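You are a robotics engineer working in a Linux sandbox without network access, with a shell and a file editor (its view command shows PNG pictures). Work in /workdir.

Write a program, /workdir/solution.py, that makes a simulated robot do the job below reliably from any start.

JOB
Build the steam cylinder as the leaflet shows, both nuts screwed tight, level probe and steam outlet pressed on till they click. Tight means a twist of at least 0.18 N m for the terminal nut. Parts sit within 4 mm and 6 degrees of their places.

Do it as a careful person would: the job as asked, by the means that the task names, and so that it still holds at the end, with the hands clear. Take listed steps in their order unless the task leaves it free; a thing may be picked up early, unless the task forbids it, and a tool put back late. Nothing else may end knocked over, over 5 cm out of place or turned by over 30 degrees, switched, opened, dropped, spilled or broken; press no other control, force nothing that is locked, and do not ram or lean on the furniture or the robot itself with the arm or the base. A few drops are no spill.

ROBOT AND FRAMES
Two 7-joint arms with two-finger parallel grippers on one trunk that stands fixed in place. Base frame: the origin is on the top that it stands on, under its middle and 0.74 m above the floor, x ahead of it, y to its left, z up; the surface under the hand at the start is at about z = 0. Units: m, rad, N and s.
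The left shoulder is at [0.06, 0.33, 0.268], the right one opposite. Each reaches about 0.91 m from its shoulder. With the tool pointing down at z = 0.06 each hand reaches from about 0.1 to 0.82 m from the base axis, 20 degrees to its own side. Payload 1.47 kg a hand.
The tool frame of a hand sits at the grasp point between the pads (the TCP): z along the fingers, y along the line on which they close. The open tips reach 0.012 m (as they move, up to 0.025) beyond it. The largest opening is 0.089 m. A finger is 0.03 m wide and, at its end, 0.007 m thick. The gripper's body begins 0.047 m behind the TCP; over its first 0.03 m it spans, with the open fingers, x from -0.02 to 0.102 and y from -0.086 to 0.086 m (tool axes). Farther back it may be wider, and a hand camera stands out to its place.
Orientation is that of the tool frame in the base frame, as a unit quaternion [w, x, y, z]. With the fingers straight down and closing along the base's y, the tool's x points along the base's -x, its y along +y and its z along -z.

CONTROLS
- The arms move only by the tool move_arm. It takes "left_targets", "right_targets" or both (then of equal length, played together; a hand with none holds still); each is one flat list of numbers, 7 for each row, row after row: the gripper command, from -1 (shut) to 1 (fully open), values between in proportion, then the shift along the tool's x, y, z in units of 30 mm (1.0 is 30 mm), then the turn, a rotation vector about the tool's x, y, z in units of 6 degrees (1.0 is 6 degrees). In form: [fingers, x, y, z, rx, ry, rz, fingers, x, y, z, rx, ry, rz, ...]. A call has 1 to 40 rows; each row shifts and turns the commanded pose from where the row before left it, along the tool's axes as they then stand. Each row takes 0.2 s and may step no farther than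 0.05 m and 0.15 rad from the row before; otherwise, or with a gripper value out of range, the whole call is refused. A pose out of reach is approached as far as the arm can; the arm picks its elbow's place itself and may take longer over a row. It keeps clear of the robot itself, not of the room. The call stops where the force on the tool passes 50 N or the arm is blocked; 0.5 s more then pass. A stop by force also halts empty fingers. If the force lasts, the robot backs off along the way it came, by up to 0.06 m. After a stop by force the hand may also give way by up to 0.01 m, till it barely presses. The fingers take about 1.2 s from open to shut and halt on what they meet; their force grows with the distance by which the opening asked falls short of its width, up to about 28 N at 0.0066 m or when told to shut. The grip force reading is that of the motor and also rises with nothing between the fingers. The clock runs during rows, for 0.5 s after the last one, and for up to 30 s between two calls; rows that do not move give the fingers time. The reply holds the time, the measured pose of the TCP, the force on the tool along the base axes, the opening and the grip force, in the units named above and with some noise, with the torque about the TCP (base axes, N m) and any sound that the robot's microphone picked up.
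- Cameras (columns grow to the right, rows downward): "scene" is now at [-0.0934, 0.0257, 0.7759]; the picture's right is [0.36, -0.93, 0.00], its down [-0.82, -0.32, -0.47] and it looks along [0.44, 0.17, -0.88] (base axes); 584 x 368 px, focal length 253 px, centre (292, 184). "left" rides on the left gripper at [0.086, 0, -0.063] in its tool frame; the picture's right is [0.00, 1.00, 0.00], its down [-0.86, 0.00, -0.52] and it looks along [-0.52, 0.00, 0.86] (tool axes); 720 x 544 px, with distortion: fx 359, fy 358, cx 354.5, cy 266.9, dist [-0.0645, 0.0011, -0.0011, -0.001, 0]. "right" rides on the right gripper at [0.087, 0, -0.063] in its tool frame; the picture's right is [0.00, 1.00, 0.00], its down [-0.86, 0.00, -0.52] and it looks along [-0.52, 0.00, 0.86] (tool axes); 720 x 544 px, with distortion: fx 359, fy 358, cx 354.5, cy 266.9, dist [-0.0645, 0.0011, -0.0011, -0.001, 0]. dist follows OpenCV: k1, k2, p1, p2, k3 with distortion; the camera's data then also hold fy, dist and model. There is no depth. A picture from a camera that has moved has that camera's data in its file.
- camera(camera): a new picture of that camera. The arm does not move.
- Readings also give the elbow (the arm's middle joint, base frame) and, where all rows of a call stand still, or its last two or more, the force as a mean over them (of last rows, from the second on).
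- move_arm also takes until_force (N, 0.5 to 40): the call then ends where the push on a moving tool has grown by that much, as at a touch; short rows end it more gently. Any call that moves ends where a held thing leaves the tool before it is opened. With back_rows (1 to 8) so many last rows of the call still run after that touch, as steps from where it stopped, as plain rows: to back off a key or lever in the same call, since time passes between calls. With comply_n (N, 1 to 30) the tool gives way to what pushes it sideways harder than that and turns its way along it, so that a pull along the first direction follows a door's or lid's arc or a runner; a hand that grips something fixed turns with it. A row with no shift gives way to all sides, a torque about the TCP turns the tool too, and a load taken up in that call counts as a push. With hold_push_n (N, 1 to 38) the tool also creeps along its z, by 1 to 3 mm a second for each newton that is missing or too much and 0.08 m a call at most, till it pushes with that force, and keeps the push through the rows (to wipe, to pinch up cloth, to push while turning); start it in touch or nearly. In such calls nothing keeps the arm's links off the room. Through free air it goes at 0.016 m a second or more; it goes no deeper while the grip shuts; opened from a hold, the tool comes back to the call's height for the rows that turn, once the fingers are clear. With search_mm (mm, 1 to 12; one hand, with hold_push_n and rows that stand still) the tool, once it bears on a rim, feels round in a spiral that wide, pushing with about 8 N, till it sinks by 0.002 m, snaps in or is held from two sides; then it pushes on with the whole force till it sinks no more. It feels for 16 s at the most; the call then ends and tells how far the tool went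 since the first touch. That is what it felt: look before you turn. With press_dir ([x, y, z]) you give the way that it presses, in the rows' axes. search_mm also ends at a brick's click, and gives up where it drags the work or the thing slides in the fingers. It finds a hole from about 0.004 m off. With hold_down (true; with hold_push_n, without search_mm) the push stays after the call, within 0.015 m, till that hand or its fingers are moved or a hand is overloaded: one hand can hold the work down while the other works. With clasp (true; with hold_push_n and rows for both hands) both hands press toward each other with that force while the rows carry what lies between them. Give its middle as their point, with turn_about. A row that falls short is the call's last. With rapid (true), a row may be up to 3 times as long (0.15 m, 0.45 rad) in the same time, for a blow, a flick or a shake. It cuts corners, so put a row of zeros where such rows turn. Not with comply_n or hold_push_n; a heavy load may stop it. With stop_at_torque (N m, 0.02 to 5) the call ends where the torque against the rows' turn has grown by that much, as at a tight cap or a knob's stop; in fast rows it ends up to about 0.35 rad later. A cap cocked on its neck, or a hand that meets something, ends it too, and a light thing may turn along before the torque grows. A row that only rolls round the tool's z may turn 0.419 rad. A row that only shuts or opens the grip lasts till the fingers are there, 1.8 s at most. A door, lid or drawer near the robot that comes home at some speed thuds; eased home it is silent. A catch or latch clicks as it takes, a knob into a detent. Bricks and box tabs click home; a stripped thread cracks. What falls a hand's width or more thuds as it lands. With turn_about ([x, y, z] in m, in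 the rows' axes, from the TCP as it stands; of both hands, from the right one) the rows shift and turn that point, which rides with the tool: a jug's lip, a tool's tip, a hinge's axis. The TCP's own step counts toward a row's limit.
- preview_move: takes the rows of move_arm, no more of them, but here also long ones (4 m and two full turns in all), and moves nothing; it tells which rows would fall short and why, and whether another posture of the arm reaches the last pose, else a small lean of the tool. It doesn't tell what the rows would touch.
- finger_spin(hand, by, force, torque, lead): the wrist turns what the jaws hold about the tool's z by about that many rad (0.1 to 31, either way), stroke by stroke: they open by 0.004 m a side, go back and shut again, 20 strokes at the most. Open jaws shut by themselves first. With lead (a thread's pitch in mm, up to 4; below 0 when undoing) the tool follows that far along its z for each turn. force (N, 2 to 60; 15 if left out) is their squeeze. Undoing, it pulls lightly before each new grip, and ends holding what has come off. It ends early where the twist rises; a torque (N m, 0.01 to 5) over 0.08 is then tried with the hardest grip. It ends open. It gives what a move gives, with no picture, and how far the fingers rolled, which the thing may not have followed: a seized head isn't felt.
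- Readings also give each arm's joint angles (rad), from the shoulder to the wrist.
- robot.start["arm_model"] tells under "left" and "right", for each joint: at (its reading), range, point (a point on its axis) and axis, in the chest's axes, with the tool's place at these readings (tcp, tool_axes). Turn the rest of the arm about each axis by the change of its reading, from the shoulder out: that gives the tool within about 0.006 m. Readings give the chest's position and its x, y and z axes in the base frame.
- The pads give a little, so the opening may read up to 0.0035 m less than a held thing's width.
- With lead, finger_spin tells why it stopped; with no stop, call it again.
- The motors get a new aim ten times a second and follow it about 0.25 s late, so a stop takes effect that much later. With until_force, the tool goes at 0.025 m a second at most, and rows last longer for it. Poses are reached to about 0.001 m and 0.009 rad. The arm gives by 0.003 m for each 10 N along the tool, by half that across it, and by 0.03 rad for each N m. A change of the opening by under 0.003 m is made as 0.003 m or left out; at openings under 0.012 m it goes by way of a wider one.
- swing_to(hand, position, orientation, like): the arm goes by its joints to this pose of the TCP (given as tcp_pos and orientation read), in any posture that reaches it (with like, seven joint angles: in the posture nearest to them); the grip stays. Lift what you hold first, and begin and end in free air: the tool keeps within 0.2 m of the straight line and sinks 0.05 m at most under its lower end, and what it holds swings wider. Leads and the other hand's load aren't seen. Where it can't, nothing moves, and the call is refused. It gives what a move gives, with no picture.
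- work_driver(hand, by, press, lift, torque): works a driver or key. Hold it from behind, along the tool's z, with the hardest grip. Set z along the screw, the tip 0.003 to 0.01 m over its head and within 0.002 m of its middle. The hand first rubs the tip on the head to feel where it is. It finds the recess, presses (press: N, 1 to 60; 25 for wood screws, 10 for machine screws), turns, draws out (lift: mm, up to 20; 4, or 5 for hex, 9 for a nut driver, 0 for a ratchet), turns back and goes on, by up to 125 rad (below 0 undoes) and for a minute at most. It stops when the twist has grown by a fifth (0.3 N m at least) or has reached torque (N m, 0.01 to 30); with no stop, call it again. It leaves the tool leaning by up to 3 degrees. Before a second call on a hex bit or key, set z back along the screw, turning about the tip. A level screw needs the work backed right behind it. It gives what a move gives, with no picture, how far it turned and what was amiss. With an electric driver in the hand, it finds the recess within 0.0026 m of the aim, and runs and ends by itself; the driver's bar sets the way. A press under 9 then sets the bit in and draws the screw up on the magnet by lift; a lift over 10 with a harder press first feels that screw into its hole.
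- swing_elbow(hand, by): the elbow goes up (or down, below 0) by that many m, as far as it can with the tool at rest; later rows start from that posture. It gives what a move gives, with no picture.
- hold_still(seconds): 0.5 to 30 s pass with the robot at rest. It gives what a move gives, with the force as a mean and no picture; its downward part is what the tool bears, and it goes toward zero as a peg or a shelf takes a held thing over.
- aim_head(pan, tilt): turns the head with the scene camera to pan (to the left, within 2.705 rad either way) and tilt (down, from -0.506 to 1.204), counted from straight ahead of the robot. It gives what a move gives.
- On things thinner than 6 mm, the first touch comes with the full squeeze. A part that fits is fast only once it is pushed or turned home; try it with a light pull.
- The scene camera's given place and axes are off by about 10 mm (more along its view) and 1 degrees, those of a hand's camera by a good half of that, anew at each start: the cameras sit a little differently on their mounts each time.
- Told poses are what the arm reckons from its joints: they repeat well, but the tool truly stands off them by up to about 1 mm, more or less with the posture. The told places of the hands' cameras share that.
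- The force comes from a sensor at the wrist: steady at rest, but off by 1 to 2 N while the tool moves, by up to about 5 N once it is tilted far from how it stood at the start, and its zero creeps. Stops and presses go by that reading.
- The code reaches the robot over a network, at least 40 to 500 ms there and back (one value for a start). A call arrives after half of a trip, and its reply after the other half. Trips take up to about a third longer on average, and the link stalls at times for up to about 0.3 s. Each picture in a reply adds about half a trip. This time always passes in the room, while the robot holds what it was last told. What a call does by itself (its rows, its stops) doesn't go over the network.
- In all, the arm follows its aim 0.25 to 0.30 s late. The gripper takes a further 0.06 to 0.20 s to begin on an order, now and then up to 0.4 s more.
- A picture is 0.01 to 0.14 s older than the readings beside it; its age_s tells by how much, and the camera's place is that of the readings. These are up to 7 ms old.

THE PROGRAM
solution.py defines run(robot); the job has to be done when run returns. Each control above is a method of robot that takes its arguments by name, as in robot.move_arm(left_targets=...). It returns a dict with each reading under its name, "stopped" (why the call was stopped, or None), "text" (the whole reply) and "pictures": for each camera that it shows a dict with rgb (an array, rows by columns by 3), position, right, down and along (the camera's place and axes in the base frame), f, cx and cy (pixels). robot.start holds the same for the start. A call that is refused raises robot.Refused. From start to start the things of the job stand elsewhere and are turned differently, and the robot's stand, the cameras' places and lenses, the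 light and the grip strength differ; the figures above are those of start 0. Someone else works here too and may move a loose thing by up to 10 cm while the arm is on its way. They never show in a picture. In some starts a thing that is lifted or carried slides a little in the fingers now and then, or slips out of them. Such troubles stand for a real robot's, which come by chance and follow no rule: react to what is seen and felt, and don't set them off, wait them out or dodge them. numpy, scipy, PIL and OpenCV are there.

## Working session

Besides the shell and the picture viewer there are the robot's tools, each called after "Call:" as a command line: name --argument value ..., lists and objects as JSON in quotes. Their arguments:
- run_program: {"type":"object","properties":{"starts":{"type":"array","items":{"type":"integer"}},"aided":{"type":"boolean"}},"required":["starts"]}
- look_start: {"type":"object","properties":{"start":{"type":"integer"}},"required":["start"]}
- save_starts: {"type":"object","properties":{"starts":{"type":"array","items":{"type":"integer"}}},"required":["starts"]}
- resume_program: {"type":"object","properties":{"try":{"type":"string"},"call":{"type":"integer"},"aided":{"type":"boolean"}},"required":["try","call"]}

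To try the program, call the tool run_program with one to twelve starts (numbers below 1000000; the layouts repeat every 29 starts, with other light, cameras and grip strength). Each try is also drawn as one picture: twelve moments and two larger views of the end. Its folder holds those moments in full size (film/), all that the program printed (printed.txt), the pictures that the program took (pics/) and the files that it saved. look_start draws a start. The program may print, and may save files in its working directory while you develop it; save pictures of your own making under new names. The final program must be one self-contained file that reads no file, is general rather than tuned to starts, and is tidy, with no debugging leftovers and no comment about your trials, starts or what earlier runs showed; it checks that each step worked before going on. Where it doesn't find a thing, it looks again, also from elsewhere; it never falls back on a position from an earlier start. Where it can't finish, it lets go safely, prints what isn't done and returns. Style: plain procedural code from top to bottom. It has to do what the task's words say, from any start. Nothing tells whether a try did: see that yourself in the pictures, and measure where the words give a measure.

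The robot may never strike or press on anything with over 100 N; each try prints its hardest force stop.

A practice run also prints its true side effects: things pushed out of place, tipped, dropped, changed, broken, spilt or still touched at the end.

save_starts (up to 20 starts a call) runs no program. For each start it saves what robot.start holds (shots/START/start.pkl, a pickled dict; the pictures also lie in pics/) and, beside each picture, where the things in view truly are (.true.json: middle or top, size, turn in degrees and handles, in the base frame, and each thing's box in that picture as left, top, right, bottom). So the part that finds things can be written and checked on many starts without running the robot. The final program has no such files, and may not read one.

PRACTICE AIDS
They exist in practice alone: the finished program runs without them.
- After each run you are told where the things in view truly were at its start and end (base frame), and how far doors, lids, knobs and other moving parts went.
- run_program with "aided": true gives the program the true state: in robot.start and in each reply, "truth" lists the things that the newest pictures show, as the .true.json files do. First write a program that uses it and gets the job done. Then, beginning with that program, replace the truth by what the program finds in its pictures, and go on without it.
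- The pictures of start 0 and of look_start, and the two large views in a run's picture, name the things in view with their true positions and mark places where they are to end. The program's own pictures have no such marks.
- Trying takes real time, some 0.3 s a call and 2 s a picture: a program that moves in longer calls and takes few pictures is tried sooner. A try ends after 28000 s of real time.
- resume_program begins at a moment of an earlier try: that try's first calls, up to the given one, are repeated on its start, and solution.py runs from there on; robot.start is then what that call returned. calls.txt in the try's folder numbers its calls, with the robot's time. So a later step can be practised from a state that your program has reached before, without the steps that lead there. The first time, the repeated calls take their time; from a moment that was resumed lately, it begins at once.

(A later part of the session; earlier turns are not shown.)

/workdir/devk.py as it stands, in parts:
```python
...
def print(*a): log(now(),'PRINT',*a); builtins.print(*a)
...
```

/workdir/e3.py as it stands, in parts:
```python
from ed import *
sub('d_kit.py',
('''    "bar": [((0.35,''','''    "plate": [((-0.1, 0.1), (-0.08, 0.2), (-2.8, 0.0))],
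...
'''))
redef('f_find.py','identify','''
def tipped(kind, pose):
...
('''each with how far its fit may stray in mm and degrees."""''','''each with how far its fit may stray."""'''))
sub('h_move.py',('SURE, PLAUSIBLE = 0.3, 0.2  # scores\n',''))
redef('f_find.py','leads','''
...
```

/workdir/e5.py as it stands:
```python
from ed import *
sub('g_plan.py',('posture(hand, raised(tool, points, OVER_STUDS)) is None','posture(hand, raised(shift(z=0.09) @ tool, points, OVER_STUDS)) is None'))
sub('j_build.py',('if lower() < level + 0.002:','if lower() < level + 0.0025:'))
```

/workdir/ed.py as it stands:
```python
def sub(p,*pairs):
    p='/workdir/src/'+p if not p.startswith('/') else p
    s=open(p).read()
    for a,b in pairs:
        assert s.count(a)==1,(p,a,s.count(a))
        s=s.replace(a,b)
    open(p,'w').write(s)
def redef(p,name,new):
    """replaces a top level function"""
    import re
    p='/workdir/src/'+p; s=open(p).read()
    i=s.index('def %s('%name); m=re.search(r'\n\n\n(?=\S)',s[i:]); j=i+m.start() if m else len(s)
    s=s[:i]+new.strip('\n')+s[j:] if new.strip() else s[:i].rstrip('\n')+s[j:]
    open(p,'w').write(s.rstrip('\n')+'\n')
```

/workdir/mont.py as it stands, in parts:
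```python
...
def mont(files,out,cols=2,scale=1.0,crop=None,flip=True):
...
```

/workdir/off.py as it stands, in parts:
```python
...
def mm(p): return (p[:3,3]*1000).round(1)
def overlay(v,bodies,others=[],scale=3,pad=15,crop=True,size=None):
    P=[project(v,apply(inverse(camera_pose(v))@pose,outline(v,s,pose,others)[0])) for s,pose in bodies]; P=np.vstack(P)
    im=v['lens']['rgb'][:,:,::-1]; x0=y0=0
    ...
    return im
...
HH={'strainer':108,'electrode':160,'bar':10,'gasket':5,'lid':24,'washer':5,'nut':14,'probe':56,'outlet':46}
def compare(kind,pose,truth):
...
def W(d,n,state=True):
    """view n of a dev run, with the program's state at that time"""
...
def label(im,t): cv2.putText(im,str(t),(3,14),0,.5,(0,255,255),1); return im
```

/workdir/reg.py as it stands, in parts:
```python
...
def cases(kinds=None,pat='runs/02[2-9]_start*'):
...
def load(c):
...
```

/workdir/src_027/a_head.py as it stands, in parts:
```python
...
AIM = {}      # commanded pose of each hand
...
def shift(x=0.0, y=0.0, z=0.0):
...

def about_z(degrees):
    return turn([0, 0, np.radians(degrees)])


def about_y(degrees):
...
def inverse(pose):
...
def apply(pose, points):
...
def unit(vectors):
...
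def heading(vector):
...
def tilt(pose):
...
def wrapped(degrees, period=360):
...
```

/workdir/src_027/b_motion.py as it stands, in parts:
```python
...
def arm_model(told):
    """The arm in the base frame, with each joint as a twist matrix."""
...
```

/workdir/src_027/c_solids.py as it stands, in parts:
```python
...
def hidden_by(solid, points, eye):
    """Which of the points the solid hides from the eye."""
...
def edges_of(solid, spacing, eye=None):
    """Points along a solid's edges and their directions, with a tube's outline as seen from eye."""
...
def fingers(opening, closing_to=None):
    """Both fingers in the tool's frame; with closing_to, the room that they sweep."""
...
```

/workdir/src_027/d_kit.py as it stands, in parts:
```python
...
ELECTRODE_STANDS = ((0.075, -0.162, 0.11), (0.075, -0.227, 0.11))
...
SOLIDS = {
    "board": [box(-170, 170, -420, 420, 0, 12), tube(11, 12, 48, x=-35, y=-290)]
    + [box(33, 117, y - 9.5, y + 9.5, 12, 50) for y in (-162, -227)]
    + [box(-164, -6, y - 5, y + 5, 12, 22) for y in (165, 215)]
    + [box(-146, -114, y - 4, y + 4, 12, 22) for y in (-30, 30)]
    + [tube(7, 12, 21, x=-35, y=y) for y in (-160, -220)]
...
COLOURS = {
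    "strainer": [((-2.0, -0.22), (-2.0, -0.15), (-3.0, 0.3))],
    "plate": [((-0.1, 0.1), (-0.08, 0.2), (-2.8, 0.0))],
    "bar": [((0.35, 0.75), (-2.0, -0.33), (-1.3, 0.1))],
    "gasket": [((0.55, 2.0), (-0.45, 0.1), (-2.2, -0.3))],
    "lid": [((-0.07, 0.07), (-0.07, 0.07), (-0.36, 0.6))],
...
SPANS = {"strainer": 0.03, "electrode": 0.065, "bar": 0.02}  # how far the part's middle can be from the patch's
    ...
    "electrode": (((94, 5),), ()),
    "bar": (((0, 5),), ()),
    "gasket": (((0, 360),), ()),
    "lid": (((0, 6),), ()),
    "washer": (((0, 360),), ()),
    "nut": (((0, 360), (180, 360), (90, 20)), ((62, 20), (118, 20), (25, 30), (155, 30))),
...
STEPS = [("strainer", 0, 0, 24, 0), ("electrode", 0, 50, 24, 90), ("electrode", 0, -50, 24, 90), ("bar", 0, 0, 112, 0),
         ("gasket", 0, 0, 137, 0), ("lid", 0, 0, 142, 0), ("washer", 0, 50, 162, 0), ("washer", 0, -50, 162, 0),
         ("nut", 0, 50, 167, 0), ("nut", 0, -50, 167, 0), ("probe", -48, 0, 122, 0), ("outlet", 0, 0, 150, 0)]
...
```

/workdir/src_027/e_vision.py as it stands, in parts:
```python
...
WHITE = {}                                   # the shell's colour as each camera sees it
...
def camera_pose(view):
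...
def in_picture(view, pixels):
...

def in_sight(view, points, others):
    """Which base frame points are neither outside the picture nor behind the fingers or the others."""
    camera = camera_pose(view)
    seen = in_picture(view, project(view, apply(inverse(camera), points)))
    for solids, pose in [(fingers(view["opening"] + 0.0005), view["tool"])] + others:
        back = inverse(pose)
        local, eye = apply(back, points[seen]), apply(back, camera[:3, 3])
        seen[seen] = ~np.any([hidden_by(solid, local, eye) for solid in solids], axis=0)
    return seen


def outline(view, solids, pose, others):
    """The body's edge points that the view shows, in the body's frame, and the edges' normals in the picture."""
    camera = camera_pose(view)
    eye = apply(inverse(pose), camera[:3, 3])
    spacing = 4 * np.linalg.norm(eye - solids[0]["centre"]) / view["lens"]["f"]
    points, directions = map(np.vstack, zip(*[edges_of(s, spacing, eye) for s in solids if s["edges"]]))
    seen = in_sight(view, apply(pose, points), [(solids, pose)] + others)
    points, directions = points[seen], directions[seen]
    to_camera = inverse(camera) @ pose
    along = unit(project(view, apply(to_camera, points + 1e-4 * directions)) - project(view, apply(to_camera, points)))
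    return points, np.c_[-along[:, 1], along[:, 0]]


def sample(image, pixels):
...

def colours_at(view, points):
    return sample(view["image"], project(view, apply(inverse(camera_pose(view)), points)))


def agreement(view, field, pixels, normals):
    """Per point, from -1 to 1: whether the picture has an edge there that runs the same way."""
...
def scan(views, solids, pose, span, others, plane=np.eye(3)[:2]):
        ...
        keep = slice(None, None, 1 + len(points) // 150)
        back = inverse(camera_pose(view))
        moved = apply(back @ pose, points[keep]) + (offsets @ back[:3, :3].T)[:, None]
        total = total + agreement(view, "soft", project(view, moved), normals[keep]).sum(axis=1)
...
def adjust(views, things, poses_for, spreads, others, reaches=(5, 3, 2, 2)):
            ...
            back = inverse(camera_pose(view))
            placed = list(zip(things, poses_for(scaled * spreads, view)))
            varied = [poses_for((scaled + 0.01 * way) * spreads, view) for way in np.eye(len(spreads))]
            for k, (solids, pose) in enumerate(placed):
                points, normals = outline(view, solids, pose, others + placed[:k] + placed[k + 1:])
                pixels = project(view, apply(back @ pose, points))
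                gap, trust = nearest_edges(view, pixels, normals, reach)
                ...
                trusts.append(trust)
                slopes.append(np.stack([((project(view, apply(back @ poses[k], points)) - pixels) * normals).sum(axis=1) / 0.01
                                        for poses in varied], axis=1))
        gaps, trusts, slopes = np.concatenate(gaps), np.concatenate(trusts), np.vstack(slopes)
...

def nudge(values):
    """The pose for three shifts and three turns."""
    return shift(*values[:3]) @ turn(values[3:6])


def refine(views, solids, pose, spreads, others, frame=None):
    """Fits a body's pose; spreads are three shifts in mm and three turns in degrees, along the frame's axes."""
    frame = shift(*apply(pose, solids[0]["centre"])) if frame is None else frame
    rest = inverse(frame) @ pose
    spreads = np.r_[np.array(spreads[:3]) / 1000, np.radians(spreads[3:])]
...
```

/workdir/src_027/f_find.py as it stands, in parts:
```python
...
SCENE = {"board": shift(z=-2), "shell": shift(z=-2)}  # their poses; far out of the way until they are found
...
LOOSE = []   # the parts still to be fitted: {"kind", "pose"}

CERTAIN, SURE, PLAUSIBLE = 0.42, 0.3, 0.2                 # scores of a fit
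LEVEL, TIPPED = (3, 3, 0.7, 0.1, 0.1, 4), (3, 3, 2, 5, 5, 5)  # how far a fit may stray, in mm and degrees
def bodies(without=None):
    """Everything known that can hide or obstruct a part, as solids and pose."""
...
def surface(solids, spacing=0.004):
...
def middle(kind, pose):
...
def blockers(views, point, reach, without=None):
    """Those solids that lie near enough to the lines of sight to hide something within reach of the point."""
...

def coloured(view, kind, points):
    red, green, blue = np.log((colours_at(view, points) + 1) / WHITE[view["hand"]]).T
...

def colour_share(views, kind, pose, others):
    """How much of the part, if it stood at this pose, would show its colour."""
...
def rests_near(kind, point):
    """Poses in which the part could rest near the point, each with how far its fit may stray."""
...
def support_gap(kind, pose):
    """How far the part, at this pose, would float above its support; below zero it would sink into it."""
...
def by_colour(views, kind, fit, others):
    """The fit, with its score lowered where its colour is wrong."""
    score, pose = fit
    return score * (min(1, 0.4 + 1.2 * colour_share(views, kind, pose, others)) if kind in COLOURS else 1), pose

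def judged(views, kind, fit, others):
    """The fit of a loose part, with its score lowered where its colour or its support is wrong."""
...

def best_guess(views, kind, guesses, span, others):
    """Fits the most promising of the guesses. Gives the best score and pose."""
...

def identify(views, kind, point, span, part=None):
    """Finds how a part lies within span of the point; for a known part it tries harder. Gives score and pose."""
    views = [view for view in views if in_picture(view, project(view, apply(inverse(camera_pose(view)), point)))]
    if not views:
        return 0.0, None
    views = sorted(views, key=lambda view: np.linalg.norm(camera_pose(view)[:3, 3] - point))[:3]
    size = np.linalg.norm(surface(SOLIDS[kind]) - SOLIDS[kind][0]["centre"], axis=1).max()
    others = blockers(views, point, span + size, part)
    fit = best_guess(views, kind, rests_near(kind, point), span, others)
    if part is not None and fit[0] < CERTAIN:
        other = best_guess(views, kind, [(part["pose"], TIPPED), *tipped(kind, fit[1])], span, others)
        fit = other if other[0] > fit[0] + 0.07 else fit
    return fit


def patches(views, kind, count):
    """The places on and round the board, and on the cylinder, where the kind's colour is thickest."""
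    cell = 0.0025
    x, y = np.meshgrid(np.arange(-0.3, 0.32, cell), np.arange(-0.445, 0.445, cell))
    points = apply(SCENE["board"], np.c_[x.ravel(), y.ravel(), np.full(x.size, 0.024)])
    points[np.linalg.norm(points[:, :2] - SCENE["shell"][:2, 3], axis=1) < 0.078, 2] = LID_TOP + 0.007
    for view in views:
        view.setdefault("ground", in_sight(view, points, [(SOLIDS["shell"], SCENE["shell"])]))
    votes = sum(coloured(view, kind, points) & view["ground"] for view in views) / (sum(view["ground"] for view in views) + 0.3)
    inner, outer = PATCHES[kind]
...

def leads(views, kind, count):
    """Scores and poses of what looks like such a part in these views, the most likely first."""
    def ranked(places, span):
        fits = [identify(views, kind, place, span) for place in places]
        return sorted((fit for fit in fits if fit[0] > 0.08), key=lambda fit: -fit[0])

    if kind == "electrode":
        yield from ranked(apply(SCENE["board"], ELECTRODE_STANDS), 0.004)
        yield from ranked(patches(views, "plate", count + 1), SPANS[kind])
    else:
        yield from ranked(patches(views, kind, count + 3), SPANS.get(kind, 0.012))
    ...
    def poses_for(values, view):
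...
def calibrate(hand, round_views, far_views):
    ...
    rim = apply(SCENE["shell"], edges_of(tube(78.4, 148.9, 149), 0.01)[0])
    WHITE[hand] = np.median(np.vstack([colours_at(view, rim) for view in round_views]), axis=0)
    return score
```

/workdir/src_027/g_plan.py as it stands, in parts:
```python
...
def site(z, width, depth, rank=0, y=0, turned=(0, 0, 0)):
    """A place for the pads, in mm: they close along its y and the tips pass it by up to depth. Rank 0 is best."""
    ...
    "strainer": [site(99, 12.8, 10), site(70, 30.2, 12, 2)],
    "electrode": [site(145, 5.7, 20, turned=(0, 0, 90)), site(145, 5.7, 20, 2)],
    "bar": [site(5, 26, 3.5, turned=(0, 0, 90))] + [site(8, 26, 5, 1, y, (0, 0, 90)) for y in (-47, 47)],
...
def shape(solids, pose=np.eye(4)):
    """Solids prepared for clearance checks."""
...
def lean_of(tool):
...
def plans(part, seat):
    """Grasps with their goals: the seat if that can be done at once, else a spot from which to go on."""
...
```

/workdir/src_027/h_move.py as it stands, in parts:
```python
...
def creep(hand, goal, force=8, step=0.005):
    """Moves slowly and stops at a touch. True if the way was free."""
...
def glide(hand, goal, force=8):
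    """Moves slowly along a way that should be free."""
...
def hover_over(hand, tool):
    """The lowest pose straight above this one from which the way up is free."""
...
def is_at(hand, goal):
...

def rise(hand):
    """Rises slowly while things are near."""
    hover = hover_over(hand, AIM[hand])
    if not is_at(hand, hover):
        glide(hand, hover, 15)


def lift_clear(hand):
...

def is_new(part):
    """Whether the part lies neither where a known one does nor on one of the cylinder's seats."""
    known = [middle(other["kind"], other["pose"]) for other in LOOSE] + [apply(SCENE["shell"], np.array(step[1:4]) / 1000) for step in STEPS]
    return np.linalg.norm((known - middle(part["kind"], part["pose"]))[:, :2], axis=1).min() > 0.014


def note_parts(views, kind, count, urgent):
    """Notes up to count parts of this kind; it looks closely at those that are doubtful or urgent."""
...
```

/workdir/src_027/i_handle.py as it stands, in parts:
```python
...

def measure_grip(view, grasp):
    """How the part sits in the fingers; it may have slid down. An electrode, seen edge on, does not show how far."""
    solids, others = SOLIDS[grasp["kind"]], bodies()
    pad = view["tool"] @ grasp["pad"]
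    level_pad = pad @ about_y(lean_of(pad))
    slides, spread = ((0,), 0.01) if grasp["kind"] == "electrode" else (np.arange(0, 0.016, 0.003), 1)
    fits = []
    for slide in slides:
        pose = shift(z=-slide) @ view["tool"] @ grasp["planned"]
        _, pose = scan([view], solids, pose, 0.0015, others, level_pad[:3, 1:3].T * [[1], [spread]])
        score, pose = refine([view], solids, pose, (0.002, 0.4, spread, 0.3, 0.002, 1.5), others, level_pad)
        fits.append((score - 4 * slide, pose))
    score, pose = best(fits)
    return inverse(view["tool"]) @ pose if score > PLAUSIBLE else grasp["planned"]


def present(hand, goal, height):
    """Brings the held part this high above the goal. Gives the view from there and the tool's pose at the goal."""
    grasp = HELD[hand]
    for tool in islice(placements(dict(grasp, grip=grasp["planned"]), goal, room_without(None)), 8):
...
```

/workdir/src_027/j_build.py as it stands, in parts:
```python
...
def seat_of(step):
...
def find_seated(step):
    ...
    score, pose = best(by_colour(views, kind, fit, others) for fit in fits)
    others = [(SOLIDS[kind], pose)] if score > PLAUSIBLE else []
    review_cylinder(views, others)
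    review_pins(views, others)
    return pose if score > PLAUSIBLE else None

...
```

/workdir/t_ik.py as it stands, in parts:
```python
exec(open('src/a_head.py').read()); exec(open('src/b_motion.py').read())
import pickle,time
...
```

```bash
cd /workdir; cat > e6.py <<'E'
from ed import *
sub('a_head.py',('''def about_z(degrees):''','''def nudge(values):
    """The pose for three shifts and three turns, or a pose for each row of such values."""
    values = np.array(values, float)
    pose = np.tile(np.eye(4), values.shape[:-1] + (1, 1))
    pose[..., :3, :3], pose[..., :3, 3] = Rotation.from_rotvec(values[..., 3:6]).as_matrix(), values[..., :3]
    return pose


def about_z(degrees):'''))
redef('e_vision.py','nudge','')
redef('e_vision.py','project','''
def project(view, points, pose=np.eye(4)):
    """Pixels of a body's points; given many poses of the body, a row of them for each."""
    lens, pose = view["lens"], inverse(camera_pose(view)) @ pose
    x, y, depth = np.moveaxis(points @ pose[..., :3, :3].swapaxes(-1, -2) + pose[..., None, :3, 3], -1, 0)
    x, y = x / np.maximum(depth, 1e-3), y / np.maximum(depth, 1e-3)
    k1, k2, p1, p2, k3 = lens["dist"]
    square = np.minimum(x * x + y * y, 3)
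    gain = 1 + square * (k1 + square * (k2 + square * k3))
    return np.stack([lens["f"] * (x * gain + 2 * p1 * x * y + p2 * (square + 2 * x * x)) + lens["cx"],
                     lens["fy"] * (y * gain + p1 * (square + 2 * y * y) + 2 * p2 * x * y) + lens["cy"]], axis=-1)
''')
redef('e_vision.py','in_sight','''
def in_sight(view, points, others):
    """Which base frame points are neither outside the picture nor behind the fingers or the others."""
    seen = in_picture(view, project(view, points))
    for solids, pose in [(fingers(view["opening"] + 0.0005), view["tool"])] + others:
        back = inverse(pose)
        local, eye = apply(back, points[seen]), apply(back, camera_pose(view)[:3, 3])
        seen[seen] = ~np.any([hidden_by(solid, local, eye) for solid in solids], axis=0)
    return seen
''')
redef('e_vision.py','outline','''
def outline(view, solids, pose, others):
    """The body's edge points that the view shows, in the body's frame, and the edges' normals in the picture."""
    eye = apply(inverse(pose), camera_pose(view)[:3, 3])
    spacing = 4 * np.linalg.norm(eye - solids[0]["centre"]) / view["lens"]["f"]
    points, directions = map(np.vstack, zip(*[edges_of(s, spacing, eye) for s in solids if s["edges"]]))
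    seen = in_sight(view, apply(pose, points), [(solids, pose)] + others)
    points, directions = points[seen], directions[seen]
    along = unit(project(view, points + 1e-4 * directions, pose) - project(view, points, pose))
    return points, np.c_[-along[:, 1], along[:, 0]]
''')
redef('e_vision.py','colours_at','')
redef('e_vision.py','scan','''
def edge_share(views, solids, pose, others, changes):
    """How well the body's edges match the pictures after each of these small changes of its pose."""
    total, count = 0, 5
    for view in views:
        points, normals = outline(view, solids, pose, others)
        keep = slice(None, None, 1 + len(points) // 150)
        total = total + agreement(view, "soft", project(view, points[keep], changes @ pose), normals[keep]).sum(axis=1)
        count += len(points[keep])
    return total / count


def scan(views, solids, pose, span, others, plane=np.eye(3)[:2]):
    """Slides the body in the plane, up to span either way, to where its edges match best. Gives score and pose."""
    nearest = min(np.linalg.norm(camera_pose(view)[:3, 3] - pose[:3, 3]) for view in views)
    steps = np.linspace(-span, span, 2 * int(span / (0.008 * nearest)) + 3)
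    changes = nudge(np.array(list(product(steps, steps))) @ np.c_[plane, 0 * plane])
    scores = edge_share(views, solids, pose, others, changes)
    return scores.max(), changes[np.argmax(scores)] @ pose
''')
sub('e_vision.py',('''            back = inverse(camera_pose(view))
            placed = list(''','''            placed = list('''),
('''            varied = [poses_for((scaled + 0.01 * way) * spreads, view) for way in np.eye(len(spreads))]
''','''            varied = np.array([poses_for((scaled + 0.01 * way) * spreads, view) for way in np.eye(len(spreads))])
'''),
('pixels = project(view, apply(back @ pose, points))','pixels = project(view, points, pose)'),
('''                slopes.append(np.stack([((project(view, apply(back @ poses[k], points)) - pixels) * normals).sum(axis=1) / 0.01
                                        for poses in varied], axis=1))''','''                slopes.append(((project(view, points, varied[:, k]) - pixels) * normals).sum(axis=2).T / 0.01)'''))
redef('f_find.py','coloured','''
def coloured(view, kind, pixels):
    red, green, blue = np.moveaxis(np.log((sample(view["image"], pixels) + 1) / WHITE[view["hand"]]), -1, 0)
    values, ranges = np.stack([red - green, blue - green, green], axis=-1)[..., None, :], np.array(COLOURS[kind])
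    return ((values > ranges[..., 0]) & (values < ranges[..., 1])).all(axis=-1).any(axis=-1)
''')
redef('f_find.py','colour_share','''
def colour_share(views, kind, pose, others, changes=np.eye(4)):
    """How much of the part would show its colour at this pose, or after each of these small changes of it."""
    if kind not in COLOURS:
        return 1.0
    core = dict(SOLIDS[kind][0])
    core["size"] = np.maximum(core["size"] - 0.003, 0.001)
    if core["round"] and core["hole"]:
        core["hole"] += 0.003
    points = surface([core])
    points = points[::1 + len(points) // 100]
    hits = np.hstack([coloured(view, kind, project(view, points[in_sight(view, apply(pose, points), others)], changes @ pose))
                      for view in views])
    return hits.sum(axis=-1) / (hits.shape[-1] + 1)
''')
sub('f_find.py',('''score * (min(1, 0.4 + 1.2 * colour_share(views, kind, pose, others)) if kind in COLOURS else 1), pose''','''score * min(1, 0.4 + 1.2 * colour_share(views, kind, pose, others)), pose'''),
('coloured(view, kind, points) & view["ground"]','coloured(view, kind, project(view, points)) & view["ground"]'),
('colours_at(view, rim) for','sample(view["image"], project(view, rim)) for'),
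('((0, 360),), ()),\n    "nut"','((0, 360),), ()),\n    "nut"') if 0 else ('CERTAIN, SURE','RANDOM = np.random.default_rng(0)\nCERTAIN, SURE'))
redef('f_find.py','tipped','''
def shaken(views, kind, pose, others):
    """Fits a part that may lie askew: tries random changes of its pose and narrows them down round the best."""
    spread = np.diag([0.012] * 3 + [0.25] * 3) ** 2
    for _ in range(12):
        values = np.vstack([np.zeros(6), RANDOM.multivariate_normal(np.zeros(6), spread, 1000)])
        centre = shift(*middle(kind, pose))
        changes = centre @ nudge(values) @ inverse(centre)
        merits = edge_share(views, SOLIDS[kind], pose, others, changes) + colour_share(views, kind, pose, others, changes) / 2
        elite = np.argsort(-merits)[:25]
        pose, apart = changes[elite[0]] @ pose, values[elite] - values[elite[0]]
        spread = 0.15 * spread + 0.7 * apart.T @ apart / len(apart)
    return refine(views, SOLIDS[kind], pose, TIPPED, others)
''')
redef('f_find.py','best_guess','')
redef('f_find.py','identify','''
def identify(views, kind, point, span, part=None):
    """Finds how a part lies within span of the point; for a known part it tries harder. Gives score and pose."""
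    views = [view for view in views if in_picture(view, project(view, point)).all()]
    if not views:
        return 0.0, None
    views, solids = sorted(views, key=lambda view: np.linalg.norm(camera_pose(view)[:3, 3] - point))[:3], SOLIDS[kind]
    others = blockers(views, point, span + np.linalg.norm(surface(solids) - solids[0]["centre"], axis=1).max(), part)

    def merit(fit):
        """Of two poses that fit about equally well, the one that explains more edges is right."""
        return fit[0] * sum(len(outline(view, solids, fit[1], others)[0]) for view in views) ** 0.4

    rough = ranked(scan(views, solids, pose, span, others) + (spreads,) for pose, spreads in rests_near(kind, point))
    likely = ranked(judged(views, kind, fit[:2], others) + fit[2:] for fit in rough[:24])[:6]
    fit = max((judged(views, kind, refine(views, solids, pose, spreads, others), others) for _, pose, spreads in likely), key=merit)
    if part is not None and fit[0] < CERTAIN:
        starts = [part["pose"], fit[1]] * 2 + [guess[1] for guess in likely]
        other = max((judged(views, kind, shaken(views, kind, pose, others), others) for pose in starts), key=merit)
        fit = other if other[0] > max(SURE, fit[0] + 0.07) else fit
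    return fit
''')
redef('f_find.py','best','''
def ranked(fits):
    return sorted(fits, key=lambda fit: -fit[0])


def best(fits):
    return ranked(fits)[0]
''')
redef('f_find.py','leads','''
def leads(views, kind, count):
    """Scores and poses of what looks like such a part in these views, the most likely first."""
    def fits_at(places, span):
        return [fit for fit in ranked(identify(views, kind, place, span) for place in places) if fit[0] > 0.08]

    if kind == "electrode":
        yield from fits_at(apply(SCENE["board"], ELECTRODE_STANDS), 0.004)
    yield from fits_at(patches(views, "plate" if kind == "electrode" else kind, count + 3), SPANS.get(kind, 0.012))
''')
sub('d_kit.py',('''    "washer": (((0, 360),), ()),''','''    "washer": (((0, 360), (90, 15)), ()),'''),
('''    "bar": (((0, 5),), ()),''','''    "bar": (((0, 5), (90, 5)), ()),'''))
redef('h_move.py','is_new','''
def is_new(part):
    """Whether the part lies neither where a known one does nor on the seat of its twin."""
    known = [middle(other["kind"], other["pose"]) for other in LOOSE]
    known += [apply(SCENE["shell"], np.array(step[1:4]) / 1000) for step in STEPS if step[0] == part["kind"] and step[2]]
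    return all(np.linalg.norm((place - middle(part["kind"], part["pose"]))[:2]) > 0.014 for place in known)
''')
redef('h_move.py','rise','''
def rise(hand):
    """Rises slowly while things are near; a part that catches on its way up gets a second pull."""
    hover = hover_over(hand, AIM[hand])
    if not (is_at(hand, hover) or creep(hand, hover, 15)):
        glide(hand, hover, 15)
''')
sub('j_build.py',('''    others = [(SOLIDS[kind], pose)] if score > PLAUSIBLE else []''','''    others = [(SOLIDS[kind], pose)] if score > SURE else []'''),('return pose if score > PLAUSIBLE else None','return pose if score > SURE else None'))
sub('g_plan.py',('site(145, 5.7, 20, turned=(0, 0, 90)), site(145, 5.7, 20, 2)','site(145, 5.7, 24, turned=(0, 0, 90)), site(145, 5.7, 24, 2)'))
E
python3 e6.py; sed -i 's/project(v,apply(inverse(camera_pose(v))@pose,outline(v,s,pose,others)\[0\]))/project(v,outline(v,s,pose,others)[0],pose)/' off.py; grep -n "project(\|colours_at" src/*.py | cut -c1-150
cat > t39.py <<'E'
from off import *
C=pickle.load(open('odd.pkl','rb')); ok=0;t0=time.time(); o=[]
for d,k,a,b,t in C[int(sys.argv[1])::2]:
    if t['tilt']==180: continue
    views=[W(d,a),W(d,b)]; rng=np.random.default_rng(a); c=np.array(t['centre'])
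    LOOSE[:]=[p for p in LOOSE if not(p['kind']==k and np.linalg.norm(middle(k,p['pose'])-c)<.09)]
    pt=c+np.r_[rng.normal(size=2)*{'lid':.015,'gasket':.01}.get(k,.004),0]
    good=lambda p:np.linalg.norm(apply(p,[0,0,HH[k]/2000])-c)<.0035 and min(abs(tilt(p)-t['tilt']),abs(180-tilt(p)-t['tilt']) if k in('washer','bar','gasket') else 99)<6
    part={'kind':k,'pose':identify(views,k,pt,SPANS.get(k,.012))[1]}
    s,p=identify(views,k,middle(k,part['pose']),.014,part); ok+=good(p)
    o.append('%s %d %s %d %.2f %s'%(d[5:8]+'.'+d[14:],a,k,t['tilt'],s,'OK' if good(p) else 'BAD t%.0f'%tilt(p)))
print('; '.join(o)); print(ok,len(o),'%.0f s'%(time.time()-t0))
E
export OMP_NUM_THREADS=1; python3 t39.py 0 > a.txt & python3 t39.py 1 > b.txt; wait; cat a.txt b.txt
```

```text
src/e_vision.py:34:def project(view, points, pose=np.eye(4)):
src/e_vision.py:53:    seen = in_picture(view, project(view, points))
src/e_vision.py:68:    along = unit(project(view, points + 1e-4 * directions, pose) - project(view, points, pose))
src/e_vision.py:88:        total = total + agreement(view, "soft", project(view, points[keep], changes @ pose), normals[keep]).sum(axis=1)
src/e_vision.py:132:                pixels = project(view, points, pose)
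src/e_vision.py:136:                slopes.append(((project(view, points, varied[:, k]) - pixels) * normals).sum(axis=2).T / 0.01)
src/f_find.py:51:    hits = np.hstack([coloured(view, kind, project(view, points[in_sight(view, apply(pose, points), others)], changes @ pose))
src/f_find.py:141:    views = [view for view in views if in_picture(view, project(view, point)).all()]
src/f_find.py:169:    votes = sum(coloured(view, kind, project(view, points)) & view["ground"] for view in views) / (sum(view["ground"] for view in vi
src/f_find.py:228:    WHITE[hand] = np.median(np.vstack([sample(view["image"], project(view, rim)) for view in round_views]), axis=0)
023.103 61 probe 104 0.39 OK; 023.103 90 probe 103 0.45 OK; 023.106 77 nut 57 0.55 OK; 023.112 75 nut 68 0.51 OK; 023.92 99 outlet 77 0.54 OK; 023.98 156 nut 58 0.53 OK; 026.124 86 outlet 108 0.44 OK; 026.133 52 gasket 0 0.74 OK; 027.129 160 gasket 20 0.20 BAD t0; 027.130 352 electrode 69 0.14 BAD t94; 027.131 360 outlet 127 0.44 OK; 027.131 173 electrode 108 0.32 BAD t123; 027.131 167 bar 12 0.69 OK; 027.134 355 nut 17 0.13 BAD t90; 027.134 227 bar 20 0.07 BAD t90; 027.134 403 nut 24 0.20 BAD t90; 027.134 725 outlet 17 0.18 BAD t101; 027.136 128 bar 17 0.10 BAD t90; 027.136 406 bar 14 0.11 BAD t0; 027.136 318 lid 0 0.53 OK; 027.136 357 nut 27 0.47 OK; 027.136 437 bar 14 0.11 BAD t0; 027.136 467 nut 20 0.27 BAD t154; 027.136 487 lid 0 0.33 OK; 027.137 42 electrode 25 0.11 BAD t94; 027.137 188 electrode 66 0.13 BAD t94; 027.137 258 washer 90 0.43 OK; 027.137 582 electrode 66 0.19 BAD t94; 027.137 371 gasket 14 0.68 OK; 027.137 889 gasket 16 0.59 OK
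16 30 141 s
023.103 55 probe 104 0.45 OK; 023.103 89 probe 103 0.43 OK; 023.106 76 nut 57 0.51 OK; 023.112 84 nut 67 0.47 OK; 023.92 100 outlet 77 0.49 OK; 023.98 145 nut 59 0.53 OK; 026.124 97 outlet 108 0.53 OK; 026.133 53 gasket 0 0.69 OK; 027.129 176 gasket 20 0.21 BAD t0; 027.130 339 electrode 69 0.14 BAD t94; 027.131 361 outlet 127 0.51 OK; 027.131 147 electrode 108 0.24 BAD t94; 027.131 176 bar 12 0.61 OK; 027.134 351 nut 17 0.14 BAD t90; 027.134 249 bar 20 0.06 BAD t90; 027.134 404 nut 24 0.16 BAD t90; 027.134 745 outlet 17 0.15 BAD t101; 027.136 108 bar 17 0.00 BAD t90; 027.136 428 bar 14 0.09 BAD t0; 027.136 273 lid 0 0.61 OK; 027.136 358 nut 27 0.59 OK; 027.136 438 bar 14 0.10 BAD t0; 027.136 468 nut 20 0.43 BAD t18; 027.136 488 lid 0 0.32 OK; 027.137 60 electrode 25 0.14 BAD t94; 027.137 189 electrode 66 0.11 BAD t94; 027.137 226 washer 90 0.42 OK; 027.137 657 electrode 66 0.11 BAD t94; 027.137 362 gasket 14 0.71 OK; 027.137 888 gasket 16 0.58 OK
16 30 147 s
```

```bash
cd /workdir; python3 - <<'E'
from ed import *
sub('f_find.py',('other = max((judged(views, kind, shaken(','other = max((by_colour(views, kind, shaken('))
E
sed -i "s/'OK' if good(p) else 'BAD t%.0f'%tilt(p)))/('OK' if good(p) else 'BAD t%.0f'%tilt(p))+' g%.0f'%(support_gap(k,p)*1000)))/" t39.py
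export OMP_NUM_THREADS=1; python3 t39.py 0 > a.txt & python3 t39.py 1 > b.txt; wait; cat a.txt b.txt
```

```text
023.103 61 probe 104 0.39 OK g-1; 023.103 90 probe 103 0.45 OK g-1; 023.106 77 nut 57 0.55 OK g0; 023.112 75 nut 68 0.51 OK g-0; 023.92 99 outlet 77 0.54 OK g-0; 023.98 156 nut 58 0.53 OK g-1; 026.124 86 outlet 108 0.44 OK g2; 026.133 52 gasket 0 0.74 OK g-0; 027.129 160 gasket 20 0.65 OK g-5; 027.130 352 electrode 69 0.14 BAD t94 g2; 027.131 360 outlet 127 0.44 OK g-0; 027.131 173 electrode 108 0.32 BAD t123 g1; 027.131 167 bar 12 0.69 OK g1; 027.134 355 nut 17 0.13 BAD t90 g-0; 027.134 227 bar 20 0.63 OK g-6; 027.134 403 nut 24 0.20 BAD t90 g-0; 027.134 725 outlet 17 0.18 BAD t101 g-3; 027.136 128 bar 17 0.61 OK g-7; 027.136 406 bar 14 0.68 OK g-6; 027.136 318 lid 0 0.53 OK g-2; 027.136 357 nut 27 0.64 OK g-3; 027.136 437 bar 14 0.68 OK g-6; 027.136 467 nut 20 0.49 BAD t162 g-4; 027.136 487 lid 0 0.51 OK g-3; 027.137 42 electrode 25 0.33 BAD t105 g-9; 027.137 188 electrode 66 0.13 BAD t94 g2; 027.137 258 washer 90 0.43 OK g-1; 027.137 582 electrode 66 0.69 BAD t98 g-9; 027.137 371 gasket 14 0.68 OK g-1; 027.137 889 gasket 16 0.68 OK g-3
21 30 148 s
023.103 55 probe 104 0.45 OK g-0; 023.103 89 probe 103 0.43 OK g-0; 023.106 76 nut 57 0.51 OK g-1; 023.112 84 nut 67 0.47 OK g0; 023.92 100 outlet 77 0.49 OK g-1; 023.98 145 nut 59 0.53 OK g-1; 026.124 97 outlet 108 0.53 OK g-0; 026.133 53 gasket 0 0.69 OK g-0; 027.129 176 gasket 20 0.66 OK g-6; 027.130 339 electrode 69 0.14 BAD t94 g0; 027.131 361 outlet 127 0.51 OK g1; 027.131 147 electrode 108 0.36 BAD t102 g19; 027.131 176 bar 12 0.61 OK g1; 027.134 351 nut 17 0.14 BAD t90 g0; 027.134 249 bar 20 0.64 OK g-5; 027.134 404 nut 24 0.16 BAD t90 g0; 027.134 745 outlet 17 0.15 BAD t101 g-3; 027.136 108 bar 17 0.64 OK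 g-7; 027.136 428 bar 14 0.68 OK g-6; 027.136 273 lid 0 0.61 OK g-2; 027.136 358 nut 27 0.65 OK g-3; 027.136 438 bar 14 0.65 OK g-6; 027.136 468 nut 20 0.59 BAD t18 g-3; 027.136 488 lid 0 0.51 OK g-4; 027.137 60 electrode 25 0.14 BAD t94 g0; 027.137 189 electrode 66 0.11 BAD t94 g1; 027.137 226 washer 90 0.42 OK g-0; 027.137 657 electrode 66 0.11 BAD t94 g-3; 027.137 362 gasket 14 0.71 OK g-2; 027.137 888 gasket 16 0.68 OK g-3
21 30 155 s
```

```bash
cd /workdir; python3 - <<'E'
from ed import *
sub('f_find.py',('''        fit = other if other[0] > max(SURE, fit[0] + 0.07) else fit''','''        fit = other if other[0] > SURE and merit(other) > 1.25 * merit(fit) else fit'''))
E
cat > t21.py <<'E'
from reg import *
import collections
S=collections.defaultdict(list); n=0; t0=time.time(); used=[0]
sh0=shaken; OUT=[]
def shaken(*a): r=sh0(*a); OUT.append(r[1]); return r
for c in list(cases(pat='runs/02[3-6]_start*'))[int(sys.argv[1])::2]:
    views,part=load(c); k=c[2]; OUT.clear()
    s,pose=identify(views,k,c[3],.014,part); n+=1
    t=min([t for t in views[-1]['truth'] if k in t['name']],key=lambda t:np.linalg.norm(c[3]-t['centre']),default=None)
    e=np.linalg.norm(apply(pose,[0,0,HH[k]/2000])-t['centre'])*1000 if t else 0
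    if abs(tilt(pose)-c[5])>8 or e>4: print('WRONG',c[0][5:],c[1],k,c[5],'t%.0f e%.1f s%.2f old %.2f'%(tilt(pose),e,s,c[6]))
    elif any(p is pose for p in OUT): print('shaken',c[0][5:],c[1],k,c[5],'t%.0f e%.1f s%.2f old %.2f'%(tilt(pose),e,s,c[6]))
    S[k].append(s)
print({k:(len(a),np.percentile(a,[0,10,50]).round(2).tolist()) for k,a in S.items()},'%.0f s'%(time.time()-t0))
E
export OMP_NUM_THREADS=1; timeout 570 python3 t21.py 0 > a.txt & timeout 570 python3 t21.py 1 > b.txt; wait; cat a.txt b.txt
```

```text
WRONG 026_start144 [80, 81] nut 90 t90 e4.4 s0.45 old 0.45
{'strainer': (17, [0.47, 0.58, 0.61]), 'electrode': (18, [0.41, 0.42, 0.44]), 'bar': (17, [0.56, 0.62, 0.64]), 'gasket': (7, [0.66, 0.67, 0.74]), 'washer': (20, [0.53, 0.55, 0.59]), 'nut': (34, [0.42, 0.45, 0.52]), 'probe': (20, [0.38, 0.42, 0.45]), 'outlet': (13, [0.4, 0.42, 0.48]), 'lid': (9, [0.57, 0.57, 0.58])} 101 s
{'strainer': (17, [0.4, 0.49, 0.6]), 'electrode': (17, [0.4, 0.4, 0.44]), 'bar': (18, [0.57, 0.58, 0.62]), 'lid': (7, [0.54, 0.56, 0.59]), 'washer': (19, [0.53, 0.54, 0.56]), 'nut': (35, [0.32, 0.43, 0.52]), 'probe': (19, [0.42, 0.42, 0.46]), 'outlet': (13, [0.42, 0.43, 0.5]), 'gasket': (10, [0.63, 0.64, 0.71])} 106 s
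```

```bash
cd /workdir; cat > t40.py <<'E'
from off import *
for d,k,a in (('027.136','lid',198),('027.129','gasket',146),('027.137','gasket',292),('027.137','gasket',325),('026.133','gasket',46)):
    views=[W(d,a),W(d,a+1)]; LOOSE[:]=[p for p in LOOSE if p['kind']!=k]
    for h in (0,100):
        part={'kind':k,'pose':SCENE['shell']@shift(z=.149)@about_z(h)}
        s,p=identify(views,k,middle(k,part['pose']),.014,part); print(d,'%.2f'%s,compare(k,p,views[0]['truth'])[0],'gap %.1f'%(support_gap(k,p)*1000))
    part['pose']=p; LOOSE.append(part)
    st=pickle.load(open('shots/0/start.pkl','rb')); ROBOT.update(now=dict(st)); ROBOT['arms']={h:arm_model(st['arm_model'][h]) for h in HANDS}
    t0=time.time(); seat=seat_of([s for s in STEPS if s[0]==k][0])
    for g,goal in islice(plans(part,seat),2): print('    ',g['hand'],mm(g['tool']),'lean %.0f slope %.2f'%(lean_of(g['tool']),g['tool'][2,1]),'seat' if goal is seat else mm(goal['pose']),'open %.4f'%g['opening'],'%.0f s'%(time.time()-t0))
E
OMP_NUM_THREADS=1 python3 t40.py
```

```text
027.136 0.59 lid e[0.3, -0.4, 1.0] tilt 0/0 dyaw 0.2 gap 0.8
027.136 0.40 lid e[0.3, -0.4, 1.0] tilt 0/0 dyaw 93.1 gap 0.8
     left [371.3 261.5 182.9] lean 0 slope -0.00 seat open 0.0380 0 s
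     left [371.3 261.6 182.9] lean 0 slope -0.00 seat open 0.0380 0 s
027.129 0.62 gasket e[-0.9, -0.3, -0.1] tilt 20/20 dyaw 0.0 gap -4.7
027.129 0.62 gasket e[-0.9, -0.3, -0.1] tilt 20/20 dyaw 0.0 gap -4.9
     left [422.6 214.8 179.9] lean 0 slope -0.09 [ 476.  -150.9   12. ] open 0.0224 1 s
     left [422.5 214.8 180.9] lean 0 slope -0.09 [ 476.  -150.9   12. ] open 0.0224 1 s
027.137 0.77 gasket e[1.2, 0.2, -0.4] tilt 14/14 dyaw 0.0 gap -1.2
027.137 0.77 gasket e[1.2, 0.3, -0.4] tilt 14/14 dyaw 0.0 gap -1.3
     left [431.3 172.  189. ] lean 0 slope -0.24 seat open 0.0224 0 s
     left [431.3 172.  189. ] lean 0 slope 0.24 seat open 0.0224 0 s
027.137 0.73 gasket e[1.1, 0.2, -0.3] tilt 14/14 dyaw 0.0 gap -1.1
027.137 0.73 gasket e[1.1, 0.2, -0.3] tilt 14/14 dyaw 0.0 gap -1.1
     left [431.  171.9 189.3] lean 0 slope -0.25 seat open 0.0224 0 s
     left [431.  171.9 189.3] lean 0 slope 0.25 seat open 0.0224 0 s
026.133 0.68 gasket e[-0.4, 0.8, -0.2] tilt 1/0 dyaw 0.0 gap -0.8
026.133 0.68 gasket e[-0.4, 0.8, -0.2] tilt 1/0 dyaw 0.0 gap -0.8
     left [416.9 148.8 176.4] lean 0 slope -0.01 seat open 0.0224 0 s
     left [416.9 148.8 176.4] lean 0 slope -0.01 seat open 0.0224 0 s
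```

```bash
cd /workdir; python3 - <<'E'
from ed import *
sub('f_find.py',('''        other = max((by_colour(views, kind, shaken(views, kind, pose, others), others) for pose in starts), key=merit)
''','''        _, pose = max((by_colour(views, kind, shaken(views, kind, pose, others), others) for pose in starts), key=merit)
        turned = [refine(views, solids, pose @ about_z(angle), TIPPED, others) for angle in range(0, SYMMETRY.get(kind, 1), 6)]
        other = by_colour(views, kind, max(turned, key=merit), others)
'''))
redef('i_handle.py','measure_grip','''
def measure_grip(view, grasp):
    """How the part sits in the fingers; it may have slid down. An electrode does not show how far, but it may have turned."""
    solids, others = SOLIDS[grasp["kind"]], bodies()
    pad = view["tool"] @ grasp["pad"]
    level_pad = pad @ about_y(lean_of(pad))
    if grasp["kind"] == "electrode":
        guesses, spread = [(0, angle) for angle in range(-24, 25, 4)], 0.01
    else:
        guesses, spread = [(slide, 0) for slide in np.arange(0, 0.016, 0.003)], 1
    fits = []
    for slide, angle in guesses:
        pose = shift(z=-slide) @ view["tool"] @ grasp["planned"] @ about_z(angle)
        _, pose = scan([view], solids, pose, 0.0015, others, level_pad[:3, 1:3].T * [[1], [spread]])
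        score, pose = refine([view], solids, pose, (0.002, 0.4, spread, 0.3, 0.002, 1.5), others, level_pad)
        fits.append((score - 4 * slide - 0.002 * abs(angle), pose))
    score, pose = best(fits)
    return inverse(view["tool"]) @ pose if score > PLAUSIBLE else grasp["planned"]
''')
E
cat > t41.py <<'E'
from off import *
import re
b0=best; L=[]
def best(f): f=list(f); L[:]=[round(x[0],2) for x in f]; return b0(f)
ims=[]
for d in sorted(glob.glob('runs/02[3-7]_start*')):
    for l in open(d+'/log.txt'):
        m=re.search(r'grip v(\d+) ([\d.]+) .* electrode .*ERR (\[.*?\]) true t(\d+) y(\S+)',l)
        if m:
            v=W(d,int(m.group(1))); g=HELD[v['hand']]; p=v['tool']@measure_grip(v,g)
            dy=wrapped(heading(p[:3,0])-float(m.group(5)),180)
            if abs(dy)>2.5 or float(m.group(2))<.31 or abs(float(m.group(5))+90)>4: print(d[5:],m.group(1),m.group(2),'true',m.group(5),'dy %.1f'%dy,np.array(L)); ims.append(label(overlay(v,[(SOLIDS['electrode'],p)],bodies(),size=500,pad=50),d[5:]+' '+m.group(1)))
mont(ims[:6],'o.png',6,flip=False)
E
OMP_NUM_THREADS=1 python3 t41.py
```

```text
023_start106 30 0.4 true -90 dy 9.3 []
023_start112 30 0.33 true -90 dy 5.2 []
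023_start91 24 0.3 true -90 dy -9.1 []
023_start92 32 0.46 true -90 dy 3.9 []
023_start94 40 0.41 true -90 dy 8.1 []
023_start98 24 0.39 true -90 dy -5.3 []
026_start124 30 0.43 true -90 dy 8.7 []
026_start142 24 0.42 true -90 dy 8.8 []
026_start144 34 0.37 true -90 dy 12.0 []
027_start131 72 0.3 true -90 dy 8.2 []
027_start134 121 0.39 true -90 dy 8.3 []
027_start136 56 0.22 true -90 dy 6.2 []
027_start136 57 0.37 true -73 dy -16.8 []
027_start136 58 0.37 true -72 dy -15.1 []
```

View /workdir/o.png

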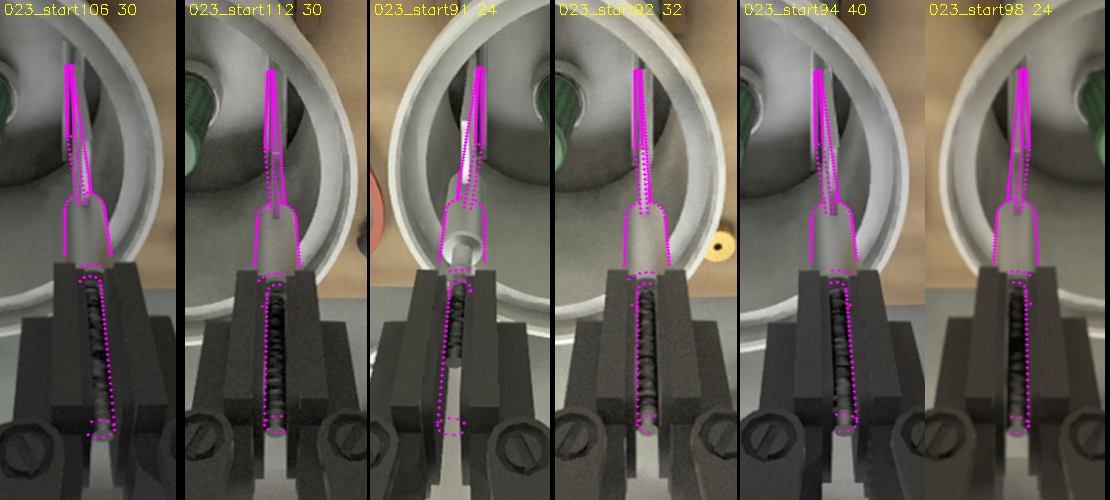

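```bash
cd /workdir; cp src_027/i_handle.py src/i_handle.py; cat > t42.py <<'E'
import glob,re,collections,numpy as np,sys
S=collections.defaultdict(list); N=collections.Counter()
for d in sorted(glob.glob(sys.argv[1] if len(sys.argv)>1 else 'runs/02[2-9]_start*')):
    try: L=open(d+'/log.txt').read().split('\n')
    except: continue
    kind=None
    for i,l in enumerate(L):
        m=re.search(r'STEP (\d+) (\w+)',l)
        if m: kind=m.group(2)
        if ' sink ' in l: N[kind]+=1
        if 'search_mm' in l:
            m=re.search(r'touch: (\[.*?\])',l); S[kind].append('%s %s %s'%(d[5:8]+'.'+d[14:],np.round(np.array(eval(m.group(1)))*1000,1).tolist() if m else '',' '.join(L[i+1].split()[4:7])))
for k in N: print(k,N[k],len(S[k]),'; '.join(S[k]))
E
python3 t42.py
```

```text
strainer 28 0 
electrode 56 8 022.68 [-3.4, 0.3, -0.5] False dz 23.9; 022.68 [-0.1, -1.1, -1.0] False dz 22.3; 022.68 [1.8, -3.4, -1.3] False dz 17.7; 023.112 [-0.1, -2.4, -0.8] True dz -0.7; 023.91 [-0.1, 0.0, -1.3] True dz 15.1; 027.136 [0.2, 0.3, -0.8] False dz 27.4; 027.136 [-2.6, -0.2, -0.9] False dz 26.6; 027.136 [0.2, -0.5, -0.9] False dz 25.3
bar 75 2 023.90 [0.1, -3.2, -29.4] True dz -24.9; 027.134 [2.2, 6.9, -0.4] True dz 2.7
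gasket 27 0 
lid 64 8 023.112 [-1.9, 2.7, -0.6] True dz 0.7; 023.114 [-4.1, 1.9, -1.6] True dz 0.3; 023.91 [-2.5, -1.8, -2.8] True dz 1.0; 023.99 [-0.7, -3.2, 0.3] True dz 1.7; 027.129 [4.4, -2.8, -1.1] False dz 27.4; 027.129 [4.0, -0.2, -0.4] False dz 26.3; 027.129 [3.5, -0.4, -0.3] False dz 25.9; 027.131 [0.7, 2.0, -0.2] True dz 0.8
washer 52 9 022.59 [0.1, -0.1, -0.8] True dz -1.0; 022.59 [-0.4, -0.3, -20.3] True dz -1.4; 023.106 [-1.4, 0.3, -21.2] True dz -0.7; 023.91 [-1.5, 1.0, -20.5] True dz 0.4; 026.144 [0.5, 0.2, -0.9] True dz 1.2; 027.129 [0.0, -0.3, -0.2] False dz 16.1; 027.129 [0.2, -0.3, 0.1] True dz 12.8; 027.136 [-0.1, 0.8, -0.1] True dz 13.3; 027.136 [0.6, 0.0, 0.2] the washer has
nut 46 7 022.59 [-1.2, -0.8, -9.6] True dz -1.8; 022.62 [-3.0, -2.1, -16.8] True dz -8.3; 022.68 [-0.2, -0.3, -9.2] True dz -0.6; 023.88 [1.3, 1.7, -17.0] True dz -7.5; 023.92 [3.9, -0.4, -1.2] True dz -2.3; 027.129 [-3.8, 0.2, -11.1] True dz -1.0; 027.130 [0.1, 4.0, -11.2] True dz -0.7
probe 18 8 023.103 [0.2, -1.4, -19.5] True dz -10.9; 023.106 [0.1, -0.5, -18.9] True dz -10.6; 023.91 [-0.2, -0.8, -11.2] True dz -3.3; 023.97 [1.2, -0.9, -12.9] True dz -4.2; 023.99 [0.7, -1.1, -12.2] True dz -4.1; 026.124 [0.5, -0.7, -11.7] True dz -3.3; 026.133 [-3.1, -1.7, -19.9] True dz -10.1; 027.131 [-0.3, 0.1, -18.6] True dz -11.0
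outlet 19 6 023.92 [-0.3, 0.3, -11.4] True dz -0.4; 023.94 [0.4, -0.1, -12.6] True dz 0.6; 023.97 [-0.1, -2.2, -0.3] True dz 0.7; 023.99 [0.2, -1.8, 0.1] True dz 0.5; 026.142 [0.4, -5.6, 1.3] True dz 1.2; 027.136 [2.5, -1.9, -6.8] True dz -0.4
```

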